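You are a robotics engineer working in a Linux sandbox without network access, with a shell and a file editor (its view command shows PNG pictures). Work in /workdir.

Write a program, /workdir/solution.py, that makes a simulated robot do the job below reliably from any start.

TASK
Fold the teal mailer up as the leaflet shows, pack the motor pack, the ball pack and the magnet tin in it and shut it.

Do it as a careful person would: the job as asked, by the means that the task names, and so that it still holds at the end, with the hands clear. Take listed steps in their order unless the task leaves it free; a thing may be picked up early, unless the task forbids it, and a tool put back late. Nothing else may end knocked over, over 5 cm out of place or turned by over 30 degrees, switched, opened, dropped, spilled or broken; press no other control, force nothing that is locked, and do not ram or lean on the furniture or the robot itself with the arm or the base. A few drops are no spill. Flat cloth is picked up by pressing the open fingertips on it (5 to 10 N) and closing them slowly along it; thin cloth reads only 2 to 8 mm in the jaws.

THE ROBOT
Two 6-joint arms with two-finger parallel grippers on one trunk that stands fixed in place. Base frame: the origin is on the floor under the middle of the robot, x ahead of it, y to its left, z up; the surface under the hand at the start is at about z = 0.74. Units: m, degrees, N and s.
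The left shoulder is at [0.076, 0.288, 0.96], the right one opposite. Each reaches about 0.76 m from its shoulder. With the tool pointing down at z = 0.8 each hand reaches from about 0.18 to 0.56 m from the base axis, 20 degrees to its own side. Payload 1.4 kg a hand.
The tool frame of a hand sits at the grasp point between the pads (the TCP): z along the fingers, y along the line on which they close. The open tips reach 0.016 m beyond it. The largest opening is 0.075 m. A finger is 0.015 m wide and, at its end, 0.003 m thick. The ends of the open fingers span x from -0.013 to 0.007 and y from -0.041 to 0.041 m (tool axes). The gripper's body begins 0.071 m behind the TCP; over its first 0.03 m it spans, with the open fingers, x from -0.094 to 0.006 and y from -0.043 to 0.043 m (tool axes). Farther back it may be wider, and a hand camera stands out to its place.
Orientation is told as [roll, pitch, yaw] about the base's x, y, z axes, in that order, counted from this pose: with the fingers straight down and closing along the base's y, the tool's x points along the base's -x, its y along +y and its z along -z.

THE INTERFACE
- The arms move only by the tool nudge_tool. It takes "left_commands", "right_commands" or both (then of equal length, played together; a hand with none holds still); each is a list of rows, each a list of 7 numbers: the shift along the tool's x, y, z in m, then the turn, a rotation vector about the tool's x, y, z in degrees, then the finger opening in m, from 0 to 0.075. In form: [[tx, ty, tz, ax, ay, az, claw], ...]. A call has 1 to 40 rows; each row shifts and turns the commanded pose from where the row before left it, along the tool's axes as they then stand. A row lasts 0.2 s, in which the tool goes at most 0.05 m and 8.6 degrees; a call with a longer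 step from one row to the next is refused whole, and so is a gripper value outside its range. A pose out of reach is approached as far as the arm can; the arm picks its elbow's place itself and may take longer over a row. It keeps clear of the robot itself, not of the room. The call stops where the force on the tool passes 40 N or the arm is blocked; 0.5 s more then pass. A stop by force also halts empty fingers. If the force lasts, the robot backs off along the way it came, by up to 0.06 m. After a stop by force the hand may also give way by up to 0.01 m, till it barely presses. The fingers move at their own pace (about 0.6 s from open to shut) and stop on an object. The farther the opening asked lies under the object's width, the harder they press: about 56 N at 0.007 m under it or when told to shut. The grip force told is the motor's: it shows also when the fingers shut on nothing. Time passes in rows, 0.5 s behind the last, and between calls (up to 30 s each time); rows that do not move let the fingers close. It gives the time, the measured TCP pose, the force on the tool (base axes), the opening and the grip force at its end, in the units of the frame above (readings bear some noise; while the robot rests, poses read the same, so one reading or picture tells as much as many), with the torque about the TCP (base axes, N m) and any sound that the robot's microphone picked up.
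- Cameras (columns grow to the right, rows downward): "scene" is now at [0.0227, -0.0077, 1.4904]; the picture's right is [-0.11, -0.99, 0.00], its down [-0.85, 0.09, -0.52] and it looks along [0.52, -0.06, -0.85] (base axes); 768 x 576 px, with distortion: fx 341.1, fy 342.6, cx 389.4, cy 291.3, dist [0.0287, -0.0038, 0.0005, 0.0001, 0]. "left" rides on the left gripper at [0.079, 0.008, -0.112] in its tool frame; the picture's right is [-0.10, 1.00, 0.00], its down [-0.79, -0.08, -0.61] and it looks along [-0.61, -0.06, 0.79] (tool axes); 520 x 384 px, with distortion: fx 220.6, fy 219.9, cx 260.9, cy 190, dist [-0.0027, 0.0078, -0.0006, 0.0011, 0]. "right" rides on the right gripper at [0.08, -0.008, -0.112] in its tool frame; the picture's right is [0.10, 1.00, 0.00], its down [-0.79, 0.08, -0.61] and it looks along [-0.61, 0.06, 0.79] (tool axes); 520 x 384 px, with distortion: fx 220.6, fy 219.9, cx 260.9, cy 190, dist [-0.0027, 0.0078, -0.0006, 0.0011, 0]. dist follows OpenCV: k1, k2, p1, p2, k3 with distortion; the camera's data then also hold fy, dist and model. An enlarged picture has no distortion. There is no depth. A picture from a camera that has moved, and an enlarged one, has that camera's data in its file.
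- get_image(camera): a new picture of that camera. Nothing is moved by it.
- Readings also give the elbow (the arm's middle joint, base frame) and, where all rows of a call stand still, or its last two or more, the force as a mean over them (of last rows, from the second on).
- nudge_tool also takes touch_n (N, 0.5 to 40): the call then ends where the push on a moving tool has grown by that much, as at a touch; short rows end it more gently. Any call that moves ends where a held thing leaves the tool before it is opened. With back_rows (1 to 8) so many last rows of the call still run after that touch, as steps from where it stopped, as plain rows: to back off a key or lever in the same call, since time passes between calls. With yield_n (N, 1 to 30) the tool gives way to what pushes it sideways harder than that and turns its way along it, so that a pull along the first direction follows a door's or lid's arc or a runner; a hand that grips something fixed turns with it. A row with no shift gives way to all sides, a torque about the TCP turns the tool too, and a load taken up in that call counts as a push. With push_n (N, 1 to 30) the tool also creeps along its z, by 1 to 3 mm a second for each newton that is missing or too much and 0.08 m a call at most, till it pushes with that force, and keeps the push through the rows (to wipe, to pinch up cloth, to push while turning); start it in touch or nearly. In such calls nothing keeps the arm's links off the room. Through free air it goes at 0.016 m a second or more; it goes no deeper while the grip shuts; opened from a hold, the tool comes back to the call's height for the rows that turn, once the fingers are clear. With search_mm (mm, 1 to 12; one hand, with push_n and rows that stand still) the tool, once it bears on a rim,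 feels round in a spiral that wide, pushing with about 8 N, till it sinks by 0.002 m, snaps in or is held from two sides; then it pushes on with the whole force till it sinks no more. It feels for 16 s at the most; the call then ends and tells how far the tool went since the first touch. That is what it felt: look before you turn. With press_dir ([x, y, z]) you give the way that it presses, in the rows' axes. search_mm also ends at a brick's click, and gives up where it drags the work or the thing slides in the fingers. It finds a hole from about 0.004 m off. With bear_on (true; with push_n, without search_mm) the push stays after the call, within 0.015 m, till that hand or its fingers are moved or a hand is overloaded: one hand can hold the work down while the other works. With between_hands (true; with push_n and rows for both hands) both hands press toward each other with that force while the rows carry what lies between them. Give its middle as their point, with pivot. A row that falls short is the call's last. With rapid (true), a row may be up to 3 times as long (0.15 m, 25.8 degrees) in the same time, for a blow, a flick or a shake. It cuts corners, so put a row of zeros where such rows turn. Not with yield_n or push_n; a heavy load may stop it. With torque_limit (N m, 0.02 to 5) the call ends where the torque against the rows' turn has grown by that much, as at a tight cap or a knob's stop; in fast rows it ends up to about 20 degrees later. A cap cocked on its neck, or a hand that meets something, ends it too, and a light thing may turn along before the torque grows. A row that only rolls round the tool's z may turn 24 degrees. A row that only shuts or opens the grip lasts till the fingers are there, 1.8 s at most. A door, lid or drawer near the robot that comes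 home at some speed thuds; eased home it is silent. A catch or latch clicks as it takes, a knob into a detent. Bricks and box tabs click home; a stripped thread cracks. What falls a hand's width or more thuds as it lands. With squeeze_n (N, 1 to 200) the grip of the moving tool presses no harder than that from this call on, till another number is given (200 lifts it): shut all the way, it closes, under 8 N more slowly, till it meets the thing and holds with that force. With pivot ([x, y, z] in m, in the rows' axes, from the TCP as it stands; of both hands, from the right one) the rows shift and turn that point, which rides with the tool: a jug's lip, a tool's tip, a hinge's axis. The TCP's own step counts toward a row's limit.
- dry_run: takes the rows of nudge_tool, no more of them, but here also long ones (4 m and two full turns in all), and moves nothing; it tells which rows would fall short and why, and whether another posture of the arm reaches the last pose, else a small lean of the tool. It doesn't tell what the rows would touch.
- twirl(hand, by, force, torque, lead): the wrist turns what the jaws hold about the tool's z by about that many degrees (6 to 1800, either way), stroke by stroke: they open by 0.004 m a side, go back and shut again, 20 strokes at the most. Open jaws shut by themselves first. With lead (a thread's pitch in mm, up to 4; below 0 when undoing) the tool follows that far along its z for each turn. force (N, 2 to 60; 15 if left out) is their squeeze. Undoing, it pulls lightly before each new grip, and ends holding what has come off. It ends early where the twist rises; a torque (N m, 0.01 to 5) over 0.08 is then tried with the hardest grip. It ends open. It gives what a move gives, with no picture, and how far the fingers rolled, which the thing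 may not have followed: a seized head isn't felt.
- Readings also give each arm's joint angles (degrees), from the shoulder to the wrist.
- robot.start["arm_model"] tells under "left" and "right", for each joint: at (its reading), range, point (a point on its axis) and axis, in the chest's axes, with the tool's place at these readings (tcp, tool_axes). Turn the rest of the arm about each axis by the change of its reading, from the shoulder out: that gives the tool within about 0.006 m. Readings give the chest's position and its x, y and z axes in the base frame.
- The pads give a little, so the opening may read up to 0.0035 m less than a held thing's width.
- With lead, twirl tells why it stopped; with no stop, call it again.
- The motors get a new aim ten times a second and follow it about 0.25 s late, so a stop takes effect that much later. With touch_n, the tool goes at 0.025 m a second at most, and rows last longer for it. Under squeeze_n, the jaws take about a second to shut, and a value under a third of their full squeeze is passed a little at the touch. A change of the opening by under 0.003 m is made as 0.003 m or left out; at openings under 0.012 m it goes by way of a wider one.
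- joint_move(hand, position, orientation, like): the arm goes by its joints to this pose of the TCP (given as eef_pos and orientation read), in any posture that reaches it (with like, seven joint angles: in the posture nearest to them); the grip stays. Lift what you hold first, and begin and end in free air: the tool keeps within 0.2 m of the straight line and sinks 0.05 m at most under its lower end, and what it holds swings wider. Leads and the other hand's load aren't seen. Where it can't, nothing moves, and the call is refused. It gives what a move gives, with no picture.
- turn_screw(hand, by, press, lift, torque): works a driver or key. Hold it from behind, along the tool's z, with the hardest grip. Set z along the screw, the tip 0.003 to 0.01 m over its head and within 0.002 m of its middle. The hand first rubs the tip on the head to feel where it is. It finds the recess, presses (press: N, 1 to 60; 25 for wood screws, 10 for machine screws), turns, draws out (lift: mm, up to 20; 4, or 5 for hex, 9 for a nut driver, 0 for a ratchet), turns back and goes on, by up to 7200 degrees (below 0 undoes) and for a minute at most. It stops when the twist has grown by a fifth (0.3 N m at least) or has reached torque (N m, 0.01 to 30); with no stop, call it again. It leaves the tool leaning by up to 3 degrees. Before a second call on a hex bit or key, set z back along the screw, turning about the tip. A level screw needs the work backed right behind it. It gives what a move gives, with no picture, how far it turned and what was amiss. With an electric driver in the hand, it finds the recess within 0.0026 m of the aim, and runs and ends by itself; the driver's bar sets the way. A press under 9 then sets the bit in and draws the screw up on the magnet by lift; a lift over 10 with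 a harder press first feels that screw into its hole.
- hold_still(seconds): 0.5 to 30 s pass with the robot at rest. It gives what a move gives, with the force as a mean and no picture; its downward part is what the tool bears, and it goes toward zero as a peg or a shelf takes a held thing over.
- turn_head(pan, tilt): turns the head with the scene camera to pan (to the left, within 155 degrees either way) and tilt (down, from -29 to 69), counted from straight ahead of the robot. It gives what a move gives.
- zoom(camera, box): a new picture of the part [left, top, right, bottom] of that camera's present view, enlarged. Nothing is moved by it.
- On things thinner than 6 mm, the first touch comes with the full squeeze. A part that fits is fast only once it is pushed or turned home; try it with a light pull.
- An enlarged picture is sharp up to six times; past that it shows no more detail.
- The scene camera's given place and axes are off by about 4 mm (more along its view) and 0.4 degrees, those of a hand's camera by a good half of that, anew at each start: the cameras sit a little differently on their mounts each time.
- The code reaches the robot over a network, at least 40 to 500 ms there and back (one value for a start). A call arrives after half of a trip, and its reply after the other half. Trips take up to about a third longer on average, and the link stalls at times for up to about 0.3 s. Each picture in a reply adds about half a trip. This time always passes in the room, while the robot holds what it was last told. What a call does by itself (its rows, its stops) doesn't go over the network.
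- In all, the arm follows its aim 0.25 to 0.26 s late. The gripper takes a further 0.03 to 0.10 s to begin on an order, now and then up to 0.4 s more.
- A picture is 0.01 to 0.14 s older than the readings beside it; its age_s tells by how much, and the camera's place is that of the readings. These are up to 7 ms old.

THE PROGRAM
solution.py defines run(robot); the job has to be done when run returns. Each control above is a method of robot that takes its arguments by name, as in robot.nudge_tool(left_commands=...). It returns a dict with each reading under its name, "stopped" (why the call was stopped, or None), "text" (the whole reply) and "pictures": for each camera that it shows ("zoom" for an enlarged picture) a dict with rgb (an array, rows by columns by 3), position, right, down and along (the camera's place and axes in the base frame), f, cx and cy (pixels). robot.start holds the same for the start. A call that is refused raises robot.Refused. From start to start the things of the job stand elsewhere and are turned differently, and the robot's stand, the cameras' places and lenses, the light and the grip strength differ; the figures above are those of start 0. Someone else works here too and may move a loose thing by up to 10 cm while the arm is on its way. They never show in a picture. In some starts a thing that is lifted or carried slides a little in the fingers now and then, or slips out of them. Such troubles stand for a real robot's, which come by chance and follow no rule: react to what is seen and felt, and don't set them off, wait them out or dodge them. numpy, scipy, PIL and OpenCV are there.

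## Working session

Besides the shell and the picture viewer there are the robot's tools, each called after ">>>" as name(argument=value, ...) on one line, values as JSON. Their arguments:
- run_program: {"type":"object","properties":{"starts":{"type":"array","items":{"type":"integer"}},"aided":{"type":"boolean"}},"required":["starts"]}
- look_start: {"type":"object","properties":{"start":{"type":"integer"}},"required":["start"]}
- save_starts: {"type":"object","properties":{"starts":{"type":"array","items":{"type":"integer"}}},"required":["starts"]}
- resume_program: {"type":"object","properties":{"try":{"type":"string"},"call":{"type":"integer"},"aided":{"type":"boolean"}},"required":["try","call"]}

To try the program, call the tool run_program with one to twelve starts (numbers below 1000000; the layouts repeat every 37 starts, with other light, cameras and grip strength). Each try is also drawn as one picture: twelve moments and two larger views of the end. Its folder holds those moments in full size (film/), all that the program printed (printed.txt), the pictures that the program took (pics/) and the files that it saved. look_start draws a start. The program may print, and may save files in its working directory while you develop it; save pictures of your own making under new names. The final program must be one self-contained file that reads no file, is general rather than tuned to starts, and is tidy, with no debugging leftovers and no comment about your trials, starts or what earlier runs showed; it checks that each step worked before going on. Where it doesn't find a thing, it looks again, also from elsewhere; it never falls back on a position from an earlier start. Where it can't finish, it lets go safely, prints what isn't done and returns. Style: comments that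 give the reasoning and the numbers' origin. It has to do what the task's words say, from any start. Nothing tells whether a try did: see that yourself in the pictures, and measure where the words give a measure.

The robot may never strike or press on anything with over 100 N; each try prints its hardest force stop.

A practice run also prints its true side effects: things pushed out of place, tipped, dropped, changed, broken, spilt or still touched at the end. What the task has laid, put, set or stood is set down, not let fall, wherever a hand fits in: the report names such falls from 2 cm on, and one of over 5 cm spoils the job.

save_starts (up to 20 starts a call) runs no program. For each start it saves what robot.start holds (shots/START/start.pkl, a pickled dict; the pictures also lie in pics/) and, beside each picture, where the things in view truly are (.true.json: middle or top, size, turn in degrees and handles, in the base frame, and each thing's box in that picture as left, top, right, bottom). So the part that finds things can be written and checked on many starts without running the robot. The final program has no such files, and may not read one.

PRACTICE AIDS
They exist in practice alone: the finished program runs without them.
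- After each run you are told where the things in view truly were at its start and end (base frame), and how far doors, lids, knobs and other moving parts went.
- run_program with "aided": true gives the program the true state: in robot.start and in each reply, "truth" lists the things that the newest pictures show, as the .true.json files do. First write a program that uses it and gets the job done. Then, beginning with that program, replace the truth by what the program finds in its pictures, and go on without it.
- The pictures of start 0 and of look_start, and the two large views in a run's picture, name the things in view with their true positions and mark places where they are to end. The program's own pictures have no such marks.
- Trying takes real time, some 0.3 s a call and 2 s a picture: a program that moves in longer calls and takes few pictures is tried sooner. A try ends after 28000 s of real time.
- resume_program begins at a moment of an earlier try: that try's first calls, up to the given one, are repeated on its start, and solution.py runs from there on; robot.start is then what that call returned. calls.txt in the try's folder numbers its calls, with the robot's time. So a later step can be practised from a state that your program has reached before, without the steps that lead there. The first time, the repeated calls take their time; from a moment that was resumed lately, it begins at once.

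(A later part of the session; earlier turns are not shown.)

```bash
cd /workdir; cat src/b_card.py src/c_see.py src/c_track.py src/c_u_things.py
```

```text
# The blank, measured flat in pictures of it: mm from the middle of its bottom, X to the right, Y away from the
# robot. Each panel has its parent, the axis and a point of its crease, and its outline; a fold upward is positive.
# Bottom and back wall both count their angle from the table, about the crease between them.
CARD = 3.


def both_sides(half):
    return half + [(-x, y) for x, y in reversed(half) if x]


def blank_panels():
    ear = [(95, 57.4), (140.6, 57.4), (144.6, 61), (144.6, 98.6), (120.2, 113), (95, 114.4)]
    wing = [(86.4, 120), (96, 121.2), (104.8, 124.8), (113.4, 130.6), (121, 138), (131, 150.4), (140.5, 164.5),
            (140.5, 195.4), (86.4, 214.9)]
    notch = [(0, -105.8), (6.2, -107.4), (9.8, -111.4), (11.4, -116.7)]
    tuck = [(82, 222), (82, 256.5), (80.6, 264.2), (76, 271.2), (68.6, 276.3), (60, 278)]
    panels = {'bottom': (None, -EX, (0, 54), both_sides([(98.3, -54), (98.3, 54)])),
              'front': ('bottom', -EX, (0, -54), both_sides(notch + [(95, -116.7), (95, -54)])),
              'back': (None, EX, (0, 54), both_sides([(95, 54), (95, 117)])),
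              'lid': ('back', EX, (0, 117), both_sides([(87, 117), (87, 222)])),
              'tuck': ('lid', EX, (0, 222), both_sides(tuck))}
    for side, s in (('left', -1), ('right', 1)):
        for name, parent, x, outline in (
                ('front ear', 'front', 95, [(x, -y) for x, y in ear]), ('back ear', 'back', 95, ear),
                ('wing', 'lid', 86.4, wing),
                ('outer', 'bottom', 98.3, [(98.3, -55.3), (161.4, -55.3), (161.4, 55.3), (98.3, 55.3)]),
                ('top', side + ' outer', 161.4, [(161.4, -51.5), (168.1, -51.3), (168.1, 51.3), (161.4, 51.5)]),
                ('inner', side + ' top', 168.1, [(168.1, -51.3), (228.7, -47.8), (228.7, 47.8), (168.1, 51.3)])):
            panels[f'{side} {name}'] = (parent, -s * EY, (s * x, 0), [(s * u, v) for u, v in outline])
    return {name: (parent, axis, np.array([*point, CARD / 2]), np.array(outline, float))
            for name, (parent, axis, point, outline) in panels.items()}


PANELS = blank_panels()


def panel_frames(folds):
    """Where each panel stands in the box's frame when the creases have these angles."""
    frames = {}
    for name, (parent, axis, point, _) in PANELS.items():
        frames[name] = frames.get(parent, np.eye(4)) @ hinge(axis, point, folds.get(name, 0.))
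    return frames


class View:
    """A picture with its camera; pose has the picture's right, its down and the line of sight as axes."""

    def __init__(self, picture):
        self.rgb, self.lens = picture['rgb'], picture
        R = Rotation.from_matrix(np.c_[picture['right'], picture['down'], picture['along']]).as_matrix()
        self.told = frame(R, np.array(picture['position']) * 1000 - TABLE * EZ)
        self.pose = self.told

    def pixels(self, points, pose=None):
        pose = self.pose if pose is None else pose
        local = (np.asarray(points, float) - pose[:3, 3]) @ pose[:3, :3]
        depth = np.maximum(local[..., 2], 1.)
        x, y = local[..., 0] / depth, local[..., 1] / depth
        if self.lens.get('dist') is not None:
            k1, k2, p1, p2, _ = self.lens['dist']
            r = np.minimum(x * x + y * y, 4)   # the polynomial holds only inside the picture
            g = 1 + k1 * r + k2 * r * r
            x, y = x * g + 2 * p1 * x * y + p2 * (r + 2 * x * x), y * g + p1 * (r + 2 * y * y) + 2 * p2 * x * y
        return np.stack([x * self.lens['f'] + self.lens['cx'], y * self.lens.get('fy', self.lens['f']) + self.lens['cy']], -1)

    def inside(self, u, border=3):
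        return (u > border).all(-1) & (u < np.array(self.rgb.shape[1::-1]) - 1 - border).all(-1)

    def on_plane(self, u, z):
        """Roughly where a pixel lies at height z; the lens's distortion is left out."""
        ray = self.pose[:3, :3] @ [(u[0] - self.lens['cx']) / self.lens['f'], (u[1] - self.lens['cy']) / self.lens['f'], 1]
        return self.pose[:3, 3] + ray * (z - self.pose[2, 3]) / min(ray[2], -.05)

    def from_above(self, xs, ys, z):
        """The picture laid out on a level plane: rows go with xs, columns with ys."""
        x, y = np.meshgrid(xs, ys, indexing='ij')
        u = self.pixels(np.stack([x, y, np.full(x.shape, z)], -1)).astype(np.float32)
        return cv2.remap(self.rgb, u[..., 0], u[..., 1], cv2.INTER_LINEAR)


def tealness(rgb):
    """About 70 on the card, near 0 on its dark cut edges and on the robot, below 0 on wood."""
    rgb = rgb.astype(np.float32)
    return (rgb[..., 1] + rgb[..., 2]) / 2 - rgb[..., 0]


def on_table(x, y, yaw):
    """Frame of the box; at yaw 0 its front faces the robot."""
    return frame(turn(EZ * (yaw - 90)), (x, y, 0))


def table_pose(box):
    return np.array([box[0, 3], box[1, 3], np.degrees(np.arctan2(box[0, 0], -box[1, 0]))])


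def rim_samples(outline, spacing):
    """Points along a polygon, with its direction and its outward normal there."""
    ahead = np.roll(outline, -1, 0)
    winding = np.sign(np.sum(outline[:, 0] * ahead[:, 1] - outline[:, 1] * ahead[:, 0]))
    rows = []
    for a, b in zip(outline, ahead):
        count = int(np.linalg.norm(b - a) / spacing)
        d = unit(b - a)
        rows += [[*(a + (b - a) * (i + .5) / count), 0, *d, 0, d[1] * winding, -d[0] * winding, 0] for i in range(count)]
    return np.array(rows).reshape(-1, 3, 3)


def in_panel(name, points):
    """Which points, given in the flat blank's X and Y, lie in that panel."""
    a = PANELS[name][3]
    b = np.roll(a, -1, 0)
    x, y = points[..., :1], points[..., 1:2]
    rise = np.where(b[:, 1] == a[:, 1], 1e-9, b[:, 1] - a[:, 1])
    return (((a[:, 1] > y) != (b[:, 1] > y)) & (x < a[:, 0] + (y - a[:, 1]) * (b[:, 0] - a[:, 0]) / rise)).sum(-1) % 2 == 1


def flat_rim():
    """The flat blank's rim on its top face, and which of those samples belong to the four slots."""
    rim = np.concatenate([rim_samples(panel[3], 4) for panel in PANELS.values()])
    beyond = rim[:, 0] + 4 * rim[:, 2]
    tabs = (np.abs(rim[:, 0, 0]) > 228) & (np.abs(np.abs(rim[:, 0, 1]) - 28.5) < 13)
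    rim = rim[~np.any([in_panel(name, beyond) for name in PANELS], 0) & ~tabs]
    slot = np.array([(-2.6, -11.6), (2.6, -11.6), (2.6, 11.6), (-2.6, 11.6)])
    slots = np.concatenate([rim_samples(slot + (x, y), 3) for x in (-91.6, 91.6) for y in (-28.4, 28.4)])
    samples = np.r_[rim, slots * [[1], [1], [-1]]]
    samples[:, 0, 2] = CARD
    return samples, np.arange(len(samples)) >= len(rim)


FLAT_RIM, IS_SLOT = flat_rim()
ARM_LENGTH = 150.   # in a camera's pose, a turn is weighed as the shift it makes this far away


def find_card(view, folds, near, yaws):
    """The box's frame, by matching the card's silhouette on the table at each of these turns; and the share of it
    that is seen as teal. The silhouette is drawn as it would look at the place near."""
    cell, eye = 5., view.pose[:3, 3]
    xs, ys = np.arange(-100, 1050, cell), np.arange(-700, 700, cell)
    teal = (tealness(view.from_above(xs, ys, 0)) > 20).astype(np.float32)
    best = (-np.inf,)
    for yaw in yaws:
        shape = np.zeros((131, 131), np.uint8)
        for name, F in panel_frames(folds).items():
            outline = PANELS[name][3]
            rays = place(on_table(*near, yaw) @ F, np.c_[outline, np.full(len(outline), CARD)]) - eye
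            corners = (eye - rays * eye[2] / rays[:, 2:])[:, :2] - near
            cv2.fillPoly(shape, [np.int32((corners[:, ::-1] / cell + 65) * 16)], 1, shift=4)
        border = cv2.dilate(shape, np.ones((7, 7), np.uint8)) - shape
        _, score, _, (j, i) = cv2.minMaxLoc(cv2.matchTemplate(teal, shape.astype(np.float32) - border, cv2.TM_CCORR))
        best = max(best, (score / shape.sum(), xs[i + 65], ys[j + 65], yaw))
    return on_table(*best[1:]), best[0]


def edge_offsets(image, u, normal, reach, level, blocked):
    """How far from each pixel u, along its normal, the image falls most steeply, and whether it clearly does."""
    steps = np.arange(-reach - 1.5, reach + 1.6, .5)
    at = (u[:, None] + normal[:, None] * steps[:, None]).transpose(2, 0, 1)[::-1]
    values = map_coordinates(image, at, order=1, mode='nearest')
    fall = (values[:, :-4] - values[:, 4:]) * (map_coordinates(blocked, at[..., 2:-2], order=0, cval=1) == 0)
    steps = steps[2:-2]
    j = np.clip(np.argmax(fall * (1 - .3 * np.abs(steps) / reach), 1), 1, len(steps) - 2)
    before, peak, after = (fall[np.arange(len(j)), j + k] for k in (-1, 0, 1))
    offset = steps[j] + .5 * np.clip((before - after) / np.minimum(2 * (before - 2 * peak + after), -1e-6), -1, 1)
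    return offset, (peak > .25 * level) & (before > 0) & (after > 0)


def nudged(pose, x):
    return frame(turn(np.degrees(x[3:] / ARM_LENGTH)) @ pose[:3, :3], pose[:3, 3] + x[:3])


def sight_blank(view, pose, reaches):
    """The camera's pose over the flat blank, refined from a guess by the blank's edges. Gives it with the square
    root of its information matrix, or None where too few edges fit."""
    teal = cv2.GaussianBlur(tealness(view.rgb), (0, 0), .7)
    if (teal > 25).mean() < .02:
        return None
    level = np.median(teal[teal > 25])
    teal = np.clip(teal, 0, level)
    black = ((view.rgb.max(-1) < 95) & (teal < 12)).astype(np.uint8)   # the grippers; cut edges are too thin to count
    blocked = cv2.dilate(cv2.morphologyEx(black, cv2.MORPH_OPEN, np.ones((9, 9), np.uint8)), np.ones((9, 9), np.uint8))
    for reach in reaches:
        seen = view.inside(view.pixels(FLAT_RIM[:, 0], pose)) & ((FLAT_RIM[:, 0] - pose[:3, 3]) @ pose[:3, 2] > 20)
        points, along, outward = FLAT_RIM[seen & ~(IS_SLOT & (reach > 5))].transpose(1, 0, 2)
        if len(points) < 60:
            return None
        u = view.pixels(points, pose)
        normal = (view.pixels(points + .1 * along, pose) - u)[:, ::-1] * [1, -1]
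        normal *= np.sign(np.sum(normal * (view.pixels(points + .1 * outward, pose) - u), 1))[:, None]
        normal /= np.linalg.norm(normal, axis=1)[:, None] + 1e-12
        offset, clear = edge_offsets(teal, u, normal, reach, level, blocked)
        J = np.stack([np.sum((view.pixels(points, nudged(pose, .01 * e)) - u) * normal, 1) / .01 for e in np.eye(6)], 1)
        weight = clear * 1.
        for _ in range(6):
            information = J.T @ (J * weight[:, None]) + np.eye(6) * (2 if reach > 5 else .01)
            x = np.linalg.solve(information, J.T @ (weight * offset))
            weight = clear / (1 + ((offset - J @ x) / (reach / 4 + .1)) ** 2) ** 2
        pose = nudged(pose, x)
    if np.sum(weight > .25) < max(50, .4 * len(points)):
        return None
    # However sharp the fit, the arms follow their model only to about a third of a millimetre.
    spread = .6 * np.linalg.inv(information) + np.diag([.3] * 3 + [.25] * 3) ** 2
    return pose, np.linalg.cholesky(np.linalg.inv(spread)).T


NAMES = list(PANELS)


def card_rim():
    """Samples of every line at which teal may end, the panel of each, and which are cut edges and which print."""
    rims = [rim_samples(PANELS[name][3], 4) for name in NAMES]
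    printed = rim_samples(np.array(both_sides([(71, 128.8), (76.7, 134.5), (76.7, 208), (71, 213.8)])), 4)
    rim = np.concatenate(rims + [printed * [[1], [1], [-1]]])   # the white frame on the outside of the lid
    owner = np.concatenate([np.full(len(r), i) for i, r in enumerate(rims)] + [np.full(len(printed), NAMES.index('lid'))])
    cut = ~np.any([in_panel(name, rim[:, 0] + .5 * rim[:, 2]) for name in NAMES], 0)
    return rim, owner, cut, np.arange(len(rim)) >= len(rim) - len(printed)


RIM, OWNER, IS_CUT, IS_PRINT = card_rim()


def carried_by(name):
    """Which rim samples move when that panel's crease is folded."""
    moves = OWNER == NAMES.index(name)
    for child in NAMES:
        if PANELS[child][0] == name:
            moves = moves | carried_by(child)
    return moves


def first_hit(frames, eye, points):
    """How far before each point the line of sight meets the card (mm); -inf where it never does."""
    ahead = np.full(len(points), -np.inf)
    for name, F in zip(NAMES, frames):
        start, ray = place(inv(F), eye), (points - eye) @ F[:3, :3]
        t = (np.clip(start[2], 0, CARD) - start[2]) / np.where(ray[:, 2] == 0, 1e-9, ray[:, 2])
        hit = in_panel(name, start + t[:, None] * ray) & (t > 0)
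        ahead[hit] = np.maximum(ahead, (1 - t) * np.linalg.norm(ray, axis=1))[hit]
    return ahead


class Edges:
    """Fits the folded card to one picture, by the places where teal ends: its outline, and its dark cut edges."""

    def __init__(self, view):
        self.view, self.eye = view, view.pose[:3, 3]
        rgb = cv2.GaussianBlur(view.rgb.astype(np.float32), (0, 0), .7)
        chroma = tealness(rgb) / (rgb.sum(-1) / 3 + 25)   # the same in shadow and in light
        self.level = np.median(chroma[chroma > .25]) if (chroma > .25).any() else 1.
        self.teal = np.clip(chroma / self.level, 0, 1)
        grey = ((np.abs(chroma) < .25 * self.level) & (rgb.max(-1) < 130)).astype(np.uint8)   # the grippers
        self.blocked = cv2.dilate(cv2.morphologyEx(grey, cv2.MORPH_OPEN, np.ones((11, 11), np.uint8)), np.ones((5, 5), np.uint8))
        self.scale = view.lens['f'] / self.eye[2] * .85   # pixels per mm

    def rim(self, box, folds):
        """The frames of the panels, and the rim's samples on the faces that are turned to the camera."""
        frames = box @ np.array(list(panel_frames(folds).values()))
        upper = np.einsum('ni,ni->n', self.eye - frames[:, :3, 3], frames[:, :3, 2]) > CARD / 2
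        samples = np.einsum('nij,nkj->nki', frames[OWNER, :3, :3], RIM)
        samples[:, 0] += frames[OWNER, :3, 3] + CARD * (upper[OWNER] & ~IS_PRINT)[:, None] * frames[OWNER, :3, 2]
        return frames, samples

    def search(self, box, folds, reach, among=True):
        """The samples that ought to show as an edge, their normals in the picture, how far along these an edge is
        (pixels), and whether it clearly is."""
        frames, samples = self.rim(box, folds)
        u = self.view.pixels(samples[:, 0])
        chosen = np.flatnonzero(among & self.view.inside(u, 6))
        chosen = chosen[self.blocked[tuple(u[chosen, ::-1].astype(int).T)] == 0]
        points, along, outward = samples[chosen].transpose(1, 0, 2)
        back = (self.eye - points) / np.linalg.norm(self.eye - points, axis=1)[:, None]
        across = np.cross(along, back)
        size = np.linalg.norm(across, axis=1)
        across *= (np.sign(np.sum(across * outward, 1)) / (size + 1e-9))[:, None]
        hidden = first_hit(frames, self.eye, points + 2 * across), first_hit(frames, self.eye, points - outward)
        cut_shows = IS_CUT[chosen] & (np.sum(outward * back, 1) > .45)
        shows = (size > .4) & (np.maximum(*hidden) < 2.5) & (cut_shows | IS_PRINT[chosen] | np.isinf(hidden[0]))
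        chosen, points, along = chosen[shows], points[shows], along[shows]
        normal = (self.view.pixels(points + .1 * along) - u[chosen])[:, ::-1] * [1, -1]
        normal *= np.sign(np.sum(normal * (self.view.pixels(points + .1 * across[shows]) - u[chosen]), 1))[:, None]
        normal /= np.linalg.norm(normal, axis=1)[:, None] + 1e-12
        return (chosen, normal, *edge_offsets(self.teal, u[chosen], normal, reach * self.scale, 1., self.blocked))

    def support(self, box, folds, among=True, reach=1.5):
        """How many samples lie on an edge, and how many ought to."""
        _, _, offset, clear = self.search(box, folds, reach + 1, among)
        return np.sum(clear * np.exp(-(offset / (reach * self.scale)) ** 2)), len(offset)

    def fit(self, box, folds, spreads, reaches):
        """Refines the box's place and the angles of the creases in spreads, which tells how far off each may be."""
        def state(x):
            return on_table(*x[:3]), {**folds, **dict(zip(spreads, x[3:]))}

        def pixels(x, chosen):
            return self.view.pixels(self.rim(*state(x))[1][chosen, 0])

        start = np.r_[table_pose(box), [folds[name] for name in spreads]]
        x, prior = start, 10 / np.r_[20, 20, 8, list(spreads.values())] ** 2
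        for reach in reaches:
            chosen, normal, offset, clear = self.search(*state(x), reach)
            u = pixels(x, chosen)
            J = np.stack([np.sum((pixels(x + .01 * e, chosen) - u) * normal, 1) / .01 for e in np.eye(len(x))], 1) / self.scale
            offset, weight = offset / self.scale, clear * 1.
            stiff = prior * (1 + reach)
            for _ in range(6):
                step = np.linalg.solve(J.T @ (J * weight[:, None]) + np.diag(stiff), J.T @ (weight * offset) + stiff * (start - x) / (1 + reach))
                weight = clear / (1 + ((offset - J @ step) / (reach / 4 + .2)) ** 2) ** 2
            x = x + step
        return state(x)

    def scan(self, box, folds, name, low, high):
        """The angle of that crease at which most of what it carries lies on edges."""
        among = carried_by(name)
        lever = np.ptp(RIM[among, 0] @ np.cross(PANELS[name][1], EZ))

        def score(angle):
            found, due = self.support(box, {**folds, name: angle}, among, 2.5)
            return found - .25 * due
        return max([folds[name], *np.arange(low, high, np.degrees(3 / lever))], key=score)


# What is to be packed, in the task's order: its hues, its size, and its X in the box. The tin goes last, between
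# the packs, as the fingers need room on both sides of what they set down.
Thing = namedtuple('Thing', 'name hues size slot')
THINGS = [Thing('motor pack', (203, 255), (62, 34, 18), -50), Thing('ball pack', (-25, 15), (70, 30, 17), 51),
          Thing('magnet tin', (95, 152), (42, 42, 17), 1.5)]
LABEL = 18.   # radius of the green label on the tin
Seen = namedtuple('Seen', 'place bearing width misfit')


def hue_and_saturation(rgb):
    hsv = cv2.cvtColor(rgb, cv2.COLOR_RGB2HSV_FULL).astype(np.float32)
    return (hsv[..., 0] * 360 / 256 + 60) % 360 - 60, hsv[..., 1] * (hsv[..., 2] > 25)


def is_round(thing):
    return thing.size[0] == thing.size[1]


def shapes(thing):
    """The widths at which a thing may lie, each with the corners of what shows in its colour."""
    length, width, height = thing.size
    if is_round(thing):
        return [(width, np.array([(LABEL * cosd(a), LABEL * sind(a), height) for a in range(0, 360, 15)]))]
    return [(w, np.array([(x * length / 2, y * w / 2, z) for x in (-1, 1) for y in (-1, 1) for z in (0, h)]))
            for w, h in ((width, height), (height, width))]


def find_thing(view, thing, floor=0.):
    """Fits the thing's outline to the largest patch of its colour within reach. None where there is no such patch."""
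    hue, saturation = hue_and_saturation(cv2.GaussianBlur(view.rgb, (0, 0), .5))
    mask = ((hue > thing.hues[0]) & (hue < thing.hues[1]) & (saturation > 60)).astype(np.uint8)
    if is_round(thing):
        mask = cv2.morphologyEx(mask, cv2.MORPH_OPEN, np.ones((3, 3), np.uint8))   # the rim of teal on wood is greenish
    _, patches, stats, middles = cv2.connectedComponentsWithStats(cv2.morphologyEx(mask, cv2.MORPH_CLOSE, np.ones((5, 5), np.uint8)))
    for patch in 1 + np.argsort(-stats[1:, cv2.CC_STAT_AREA])[:20]:
        guess = view.on_plane(middles[patch], floor + 12)
        scale = view.lens['f'] / ((guess - view.pose[:3, 3]) @ view.pose[:3, 2])   # pixels per mm
        if 150 < guess[0] < 760 and abs(guess[1]) < 680 and stats[patch, cv2.CC_STAT_AREA] > 150 * scale ** 2:
            break
    else:
        return None
    pixels = np.argwhere(patches == patch)[:, ::-1]
    directions = np.array([(cosd(a), sind(a)) for a in range(0, 360, 10)]).T
    extent = (pixels @ directions).max(0) + .5

    def misfit(x, corners):
        u = view.pixels(place(frame(turn(EZ * x[2]), (x[0], x[1], floor)), corners))
        return np.r_[((u @ directions).max(0) - extent) / scale, 1e-4 * x[2]]

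    found = []
    for rank, (width, corners) in enumerate(shapes(thing)):
        for bearing in (0, 60, 120):
            fit = least_squares(misfit, [*guess[:2], bearing], args=(corners,), loss='soft_l1', max_nfev=40)
            found.append(Seen(fit.x[:2], fit.x[2] % 180, width, np.sqrt(np.mean(fit.fun ** 2)) + rank))
    return min(found, key=lambda seen: seen.misfit)


def table_limits(view, box):
    """The x of the table's front edge, and that of the first thing that stands behind the blank."""
    xs, ys = np.arange(130, 900, 2.), np.arange(-300, 301, 5.)
    hue, saturation = hue_and_saturation(cv2.blur(view.from_above(xs, ys, 0), (1, 3)))
    wood = (hue > 15) & (hue < 55) & (saturation > 70)
    grey = cv2.morphologyEx((saturation < .5 * np.median(saturation[wood])).astype(np.uint8), cv2.MORPH_OPEN, np.ones((4, 3), np.uint8)) > 0
    wood = cv2.morphologyEx(wood.astype(np.uint8), cv2.MORPH_OPEN, np.ones((7, 3), np.uint8)) > 0
    first = wood.argmax(0)
    bare = wood.any(0) & grey[np.maximum(first - 4, 0), np.arange(len(ys))]   # elsewhere the blank hides the edge
    behind_blank = grey[:, np.abs(ys) < 110].any(1) & (xs > box[0, 3] + 150)
    return np.median(xs[first[bare if bare.any() else wood.any(0)]]), xs[behind_blank.argmax() if behind_blank.any() else -1]
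```

```bash
cd /workdir; cat src/e_cal.py; cat dev/dry.py; cat dev/design.py | head -80; ls runs | tail -20; ls old
```

```text
SIDE = {'left': -1, 'right': 1}
PARKED = frame(stance(10, 0, 300), (380, -70, 210))   # right hand, in the frame of BENCH: clear of the scene camera's view
BENCH = on_table(370, 0, 0)

# Stances and tip places of the right hand, in the frame of BENCH, that between them move every joint widely.
SURVEY = [((60, 350, 310), (180, 70, 80)), ((0, 0, 50), (130, 80, 80)), ((0, 0, 60), (120, -40, 70)),
          ((70, 300, 350), (80, 90, 100)), ((60, 270, 300), (190, 0, 110)), ((70, 310, 210), (20, 30, 130)),
          ((50, 30, 230), (110, 30, 90))]

# Spreads of the unknowns, from what the robot's description says of its errors (mm and degrees).
ARM_SPREAD = [2.] * 6 + [4, 4, 3, .7, .7, .7] + [2.5] * 3 + [.35] * 3
SCENE_SPREAD = [4, 4, 7, .5, .5, .5]


class Eyes:
    """The cameras, and the calibration that ties them and the arms to the table."""

    def __init__(self, rig):
        self.rig, self.robot = rig, rig.robot
        self.scene = View(self.robot.start['pictures']['scene'])
        self.scene_error = np.zeros(6)
        self.forget()

    def forget(self):
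        self.sightings, self.blanks = [], []

    def camera_pose(self, camera, told, q, x):
        """Where a camera truly is for these errors x of its own."""
        if camera == 'scene':
            return told @ twist(x)
        return self.rig.arms[camera].tip(q, x) @ self.rig.mount[camera] @ twist(x[12:])

    def errors(self, camera):
        return self.scene_error if camera == 'scene' else self.rig.arms[camera].error

    def placed(self, view, camera):
        view.camera, view.q = camera, None
        if camera != 'scene':
            view.q = self.rig.arms[camera].solve(view.told @ inv(self.rig.mount[camera]), self.rig.joints(camera), margin=-2)[0]
        view.pose = self.camera_pose(camera, view.told, view.q, self.errors(camera))
        return view

    def whole(self, camera):
        return self.placed(View(self.robot.get_image(camera=camera)['pictures'][camera]), camera)

    def close_up(self, points, margin=25):
        """The part of the scene camera's view that holds these points and a margin (mm), enlarged."""
        u = self.placed(self.scene, 'scene').pixels(points)
        size = np.array(self.scene.rgb.shape[1::-1])
        half = size * np.clip(((np.ptp(u, axis=0) / 2 + .45 * margin) / size).max(), 1 / 12, .5)
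        middle = np.clip((u.min(0) + u.max(0)) / 2, half, size - half)
        box = np.r_[middle - half, middle + half].round().astype(int).tolist()
        return self.placed(View(self.robot.zoom(camera='scene', box=box)['pictures']['zoom']), 'scene')

    def note(self, view, reaches):
        """Adds a view of the blank, as it lies now, to the calibration."""
        found = sight_blank(view, inv(on_table(*self.blanks[-1])) @ view.pose, reaches)
        if found is not None:
            self.sightings.append((view, len(self.blanks) - 1, *found))
        return found is not None

    def adjust(self):
        """Fits the errors of both arms and of the scene camera, and the blank's places, to all sightings."""
        part = {'left': slice(0, 18), 'right': slice(18, 36), 'scene': slice(36, 42)}
        x = np.r_[self.errors('left'), self.errors('right'), self.scene_error, np.ravel(self.blanks)]
        prior = 1 / np.r_[ARM_SPREAD, ARM_SPREAD, SCENE_SPREAD, np.full(len(x) - 42, np.inf)] ** 2

        def misfit(sighting, x):
            view, k, pose, root = sighting
            model = inv(on_table(*x[42 + 3 * k:45 + 3 * k])) @ self.camera_pose(view.camera, view.told, view.q, x[part[view.camera]])
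            return root @ np.r_[model[:3, 3] - pose[:3, 3], np.radians(rotvec(model[:3, :3] @ pose[:3, :3].T)) * ARM_LENGTH]

        for turn_no in range(6):
            H, g, sizes = np.diag(prior), -prior * x, []
            for sighting in self.sightings:
                used = np.r_[np.arange(42)[part[sighting[0].camera]], 42 + 3 * sighting[1] + np.arange(3)]
                r, J = misfit(sighting, x), np.zeros((6, len(x)))
                for i in used:
                    J[:, i] = (misfit(sighting, x + .01 * np.eye(len(x))[i]) - r) / .01
                sizes.append(np.linalg.norm(r))
                weight = 1 / (1 + (sizes[-1] / 6) ** 2) if turn_no > 1 else 1.   # a wrong sighting must not spoil the rest
                H, g = H + weight * J.T @ J, g - weight * J.T @ r
            x = x + np.linalg.solve(H, g)
        self.scene_error, self.blanks = x[part['scene']], list(x[42:].reshape(-1, 3))
        for hand in HANDS:
            self.rig.arms[hand].error = x[part[hand]]
        return np.array(sizes)
"""Runs the program on a perfect kinematic robot with faked perception: reach errors, body clearances, low parts."""
import sys,json,traceback
exec(open('/workdir/dev/design.py').read())
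TABLE_X={0:302,1:292,2:200,3:250,4:306,5:198,6:204,7:190,8:246,9:252,10:294,11:298,12:202,13:294,14:302,15:184,16:244,17:254,18:250,19:198}
log=[]; ARM={}; LOW=[]
def move(rig,plans,carrying=False,**o):
    f=sys._getframe(1)
    while f.f_code.co_name in('go','jaws','idle','park','set_down'): f=f.f_back
    line='%s:%d'%(f.f_code.co_name,f.f_lineno)
    for h,ways in plans.items():
        for w in ways:
            try: t=rig.track(h,[w])
            except Trouble: log.append('%s %s UNREACH %s'%(line,h,w.T[:3,3].round())); raise
            q=rig.posture[h]; lim=rig.arms[h].limits; m=np.minimum(q-lim[:,0],lim[:,1]-q); b=bodyclear(*skel(h,q,w.gap))
            if m.min()<5 or b[0]<5 or q[2]>160: log.append('%s %s J%d %.0f q%s body %.0f %s'%(line,h,m.argmin()+1,m.min(),q.round().astype(int),*b))
            if not line.startswith(('pick','pack','move_aside')):
                P=place(w.T,handpts(w.gap)); LOW.append(P[P[:,2]<24])
            if carrying: J.carried=w.T
            o=OTHER[h]
            if o not in plans:
                (A,a),(C,c)=skel(h,q,w.gap),skel(o,rig.posture[o],rig.goal[o].gap); D=np.linalg.norm(A[:,None]-C,axis=2)-RAD[a][:,None]-RAD[c]; i,j=np.unravel_index(D.argmin(),D.shape)
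                k=(line,h); ARM[k]=min(ARM.get(k,(999,)),(round(D.min()),PARTS[a[i]]+'-'+PARTS[c[j]]))
Rig.move=move; Rig.rest=lambda s,t=.5:None; Rig.where=lambda s,h:s.goal[h].T if h in s.goal else s.arms[h].read(s.reply); Rig.felt=lambda s,h:s.goal[h].force
Rig.opening=lambda s,h:max(s.goal[h].gap,J.width) if h in s.goal else 75
class Dry(Job):
    width=2.2
    def look(s,unsure={}): pass
    def find_flat(s): s.box=s.flat_place()
    def catch_edge(s): super().catch_edge(); s.folds['bottom']=7
    def pick(s,thing,*a): s.width=s.seen[thing].width; s.now=thing; s.old=s.seen[thing]; print('   pick',thing.name,s.old.place.round(),*a) if V else 0; return super().pick(thing,*a)
    def find_things(s):
        if s.width>3:
            T=s.carried; s.width=2.2
            if s.latched and abs(T[1,3])<100: s.packed[s.now]=Seen(T[:2,3],0,s.old.width,0)
            else: s.seen[s.now]=Seen(T[:2,3],np.degrees(np.arctan2(T[1,0],T[0,0]))%180,s.old.width,0); s.moves.append('%s%s'%(s.now.name[:2],T[:2,3].round().astype(int)))
    def recover(s): log.append('TROUBLE'); raise StopIteration
find_thing=lambda v,t:J.seen[t]; Eyes.whole=lambda s,c:None
V=len(sys.argv)==2; seen={}
for i in map(int,sys.argv[1:] or range(20)):
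    class Fake: Refused=KeyboardInterrupt; start=pickle.load(open(f'/workdir/shots/{i}/start.pkl','rb'))
    J=Dry(Fake()); th={}; J.moves=[]
    for c in ('left','right','scene'): th.update({t['name']:t for t in json.load(open(f'/workdir/shots/{i}/pics/000_{c}.true.json'))['things']})
    m=th['teal mailer']; J.box=on_table(m['centre'][0]*1000,m['centre'][1]*1000,m['yaw']+90); J.table_edge=TABLE_X[i]; J.far_limit=TABLE_X[i]+435
    J.seen={t:Seen(np.array(th[t.name]['centre'][:2])*1000,th[t.name]['yaw']%180,t.size[1],0) for t in THINGS if t.name in th}
    J.packed={t:Seen(np.array([385.,-t.slot]),0,t.size[1],0) for t in THINGS if t.name not in th}
    log.clear(); J.park()
    try: J.work()
    except StopIteration: pass
    except Trouble as e: log.append('FAIL %s'%e)
    print(i,'x_c %.0f'%J.flat_place()[0,3],*J.moves,*[l for l in log if l.startswith(('TROUBLE','FAIL'))])
    for l in log: seen.setdefault(tuple(l.split()[:3]),[]).append((i,l))
for k,v in seen.items():
    if k[0] not in('TROUBLE','FAIL'): print(len(v),sorted({i for i,_ in v}),v[len(v)//2][1])
P=place(inv(STAND),np.concatenate(LOW)); P=P[np.abs(P[:,0])>225]; print('low parts beyond the flaps',np.abs(P[:,0]).max(),P[:,1].min(),P[:,1].max())
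print('arms',{k:v for k,v in ARM.items() if v[0]<45})
import pickle,sys,os
import glob
for f in sorted(glob.glob('/workdir/src/[a-y]_*.py')): exec(open(f).read())
np.set_printoptions(precision=1,suppress=True,linewidth=200)
_st=pickle.load(open('/workdir/shots/16/start.pkl','rb')); ARMS={h:Arm(_st,h) for h in HANDS}
def boxT(x,y=0,yaw=0): return frame(turn(EZ*(yaw-90)),[x,y,0])
def _finger():
    P=[]
    for z in np.r_[0:12:2.,12:90:4.]:
        xm=np.interp(z,[0,56,66,90],[-5,-58,-94,-94]); th=np.interp(z,[0,26,71,90],[1.9,6.5,24,24])
        for x in np.linspace(xm,6,max(3,int((6-xm)/5))):
            P+=[(x,0,-z),(x,th,-z)]
    return np.array(P)
FING=_finger()
def _boxpts(lo,hi,d=8):
    g=np.stack(np.meshgrid(*[np.linspace(a,b,max(2,int((b-a)/d)+1)) for a,b in zip(lo,hi)]),-1).reshape(-1,3)
    return g[((g==lo)|(g==hi)).any(1)]
def _cyl(a,b,r,n=14):
    a,b=np.array(a,float),np.array(b,float); u=unit(b-a); v=unit(np.cross(u,[.3,.5,.81])); w=np.cross(u,v)
    return np.array([p+r*(cosd(t)*v+sind(t)*w) for p in np.linspace(a,b,max(2,int(np.linalg.norm(b-a)/10))) for t in np.arange(n)*360/n])
BODY=np.r_[_boxpts([-94,-43,-104],[6,43,-87]),_cyl([-44,0,-104],[-44,0,-156],30),_cyl([-44,0,-156],[-44,0,-215],38),_boxpts([70,-22,-153],[100,22,-120]),_cyl([0,0,-100],[80,0,-135],10,6)]
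def handpts(gap):
    return np.r_[FING+[0,gap/2,0],(FING+[0,gap/2,0])*[1,-1,1],BODY]
SDF={}
for n,(_,_,_,o) in PANELS.items():
    m=np.ones((700,700),np.uint8); cv2.fillPoly(m,[np.int32(np.round((o+[350,300])*16))],0,shift=4); SDF[n]=cv2.distanceTransform(m,cv2.DIST_L2,5)
def cardclear(P,folds,skip=()):
    best=(999,'',None)
    for n,F in panel_frames(folds).items():
        if n in skip: continue
        L=place(inv(F),P); d=SDF[n][np.clip(np.round(L[:,1]+300),0,699).astype(int),np.clip(np.round(L[:,0]+350),0,699).astype(int)]
        d=np.hypot(d,np.maximum(np.abs(L[:,2]-1.5)-1.5,0)); i=d.argmin()
        if d[i]<best[0]: best=(d[i],n,i)
    return best
RAD=np.array([45,45,40,35,30,10,15,3.]); PARTS=['up','fore','w1','w2','motor','body','cam','fing']
def skel(h,q,gap=0):
    a=ARMS[h]; L=a.links(q); P=np.einsum('nij,nj->ni',L[:,:3,:3],a.points)+L[:,:3,3]; T=L[-1]@a.tool
    seg=lambda A,B,n=7:np.linspace(A,B,n); t=lambda *p:place(T,p); j5=t(-44,0,-183); g=gap/2
    S=[seg(P[1],P[2]),seg(P[2],P[3],12),seg(P[3],j5),seg(j5,P[4],3),seg(t(-44,0,-160),t(-44,0,-105)),np.r_[seg(t(-84,-33,-95),t(-4,-33,-95)),seg(t(-84,33,-95),t(-4,33,-95))],seg(t(0,0,-100),t(85,0,-137)),
       np.r_[tuple(seg(t(0,s*g,0),t(x,s*(g+20),-68)) for s in (-1,1) for x in (-3,-85))]]
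    return np.concatenate(S),np.concatenate([np.full(len(s),i) for i,s in enumerate(S)])
def bodyclear(S,k):
    def bx(lo,hi): return np.linalg.norm(np.maximum(np.maximum(np.array(lo)-S,S-hi),0),axis=1)
    d=np.minimum(np.minimum(bx([-100,-135,-700],[158,135,105]),bx([-100,-130,100],[122,130,450])),bx([-100,-360,130],[118,360,290]))-RAD[k]; d[k==0]=99
    return d.min(),PARTS[k[d.argmin()]]
Q0=np.array([20,40,80,40,90,0.])
def ik(h,T,q0=None):
    best=None
    for q in ([q0] if q0 is not None else [])+[Q0,Q0+[0,0,0,0,0,80],Q0-[0,0,0,0,0,80],np.array([0,20,120,-30,90,0.])]:
        r=ARMS[h].solve(T,q,margin=0)
        if best is None or r[1]<best[1]: best=r
        if r[1]<.1: break
    return best
def check(B,folds,hands,near=14,q0={}):
    """hands: {hand:(T box frame,gap[,skip])} -> margins"""
    out={};S={}
    for h,v in hands.items():
        T,gap=v[:2]; q,e=ik(h,B@T,q0.get(h)); lim=ARMS[h].limits.copy(); lim[2,0]=14; lim[4]=[15,165]
        m=np.minimum(q-lim[:,0],lim[:,1]-q); out[h[0]+' joint']=(m.min()-e,'J%d %s'%(m.argmin()+1,q.round().astype(int)),q)
        L=handpts(gap); far=-L[:,2]>near; P=place(T,L[far])
        d,n,i=cardclear(P,folds,v[2] if len(v)>2 else ()); out[h[0]+' card']=(d,n+' '+str(L[far][i].round().astype(int)))
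        out[h[0]+' table']=(P[:,2].min(),'')
        S[h]=skel(h,q,gap); out[h[0]+' body']=bodyclear(*S[h])
        A,k=S[h]; out[h[0]+' link']=min((cardclear(place(inv(B),A[k==j]),folds)[0]-RAD[j],PARTS[j]) for j in (2,3))
    if len(S)==2:
        (A,a),(C,c)=S['left'],S['right']; D=np.linalg.norm(A[:,None]-C,axis=2)-RAD[a][:,None]-RAD[c]; i,j=np.unravel_index(D.argmin(),D.shape)
        out['arms']=(D.min()-20,PARTS[a[i]]+'-'+PARTS[c[j]])
    return out
def show(tag,o): print(tag,' | '.join('%s %.0f %s'%(k,v[0],v[1]) for k,v in o.items() if v[0]<25 or 'joint' in k))
def draw(folds,hands,az=-60,el=25,size=420,span=520,ctr=(0,20,80),items=()):
    f=-np.array([cosd(el)*cosd(az),cosd(el)*sind(az),sind(el)]); r=unit(np.cross(f,EZ)); V=np.c_[r,np.cross(f,r),f]
    im=np.full((size,size,3),235,np.uint8); Z=np.full((size,size),1e9); to=lambda P:(np.asarray(P)-ctr)@V*[size/span,size/span,1]+[size/2,size/2,0]
    yy,xx=np.mgrid[:size,:size]
    def poly(P,col):
        u=to(P); n=np.cross(u-u.mean(0),np.roll(u,-1,0)-u.mean(0)).sum(0)
        if abs(n[2])<1e-6: return
        m=np.zeros((size,size),np.uint8); cv2.fillPoly(m,[np.int32(u[:,:2]*16)],1,shift=4); cv2.polylines(m,[np.int32(u[:,:2]*16)],True,2,1,shift=4)
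        z=np.clip(u[0,2]-(n[0]*(xx-u[0,0])+n[1]*(yy-u[0,1]))/n[2],u[:,2].min(),u[:,2].max()); k=(m>0)&(z<Z); Z[k]=z[k]
        N=unit(np.cross(P-P.mean(0),np.roll(P,-1,0)-P.mean(0)).sum(0)); im[k]=np.array(col)*(.6+.4*abs(N@unit([.3,-.5,.8]))); im[k&(m==2)]=np.array(col)*.35
    for n,F in panel_frames(folds).items(): o=PANELS[n][3]; poly(place(F,np.c_[o,np.full(len(o),1.5)]),(170,160,40))
053_start19
054_start19
055_start19
056_start19
057_start19
058_start19
059_start19
060_start19
061_start0
061_start19
062_start0
062_start15
063_start0
063_start15
064_start1
064_start13
064_start2
064_start3
064_start4
064_start8
dev
src
src_063
```

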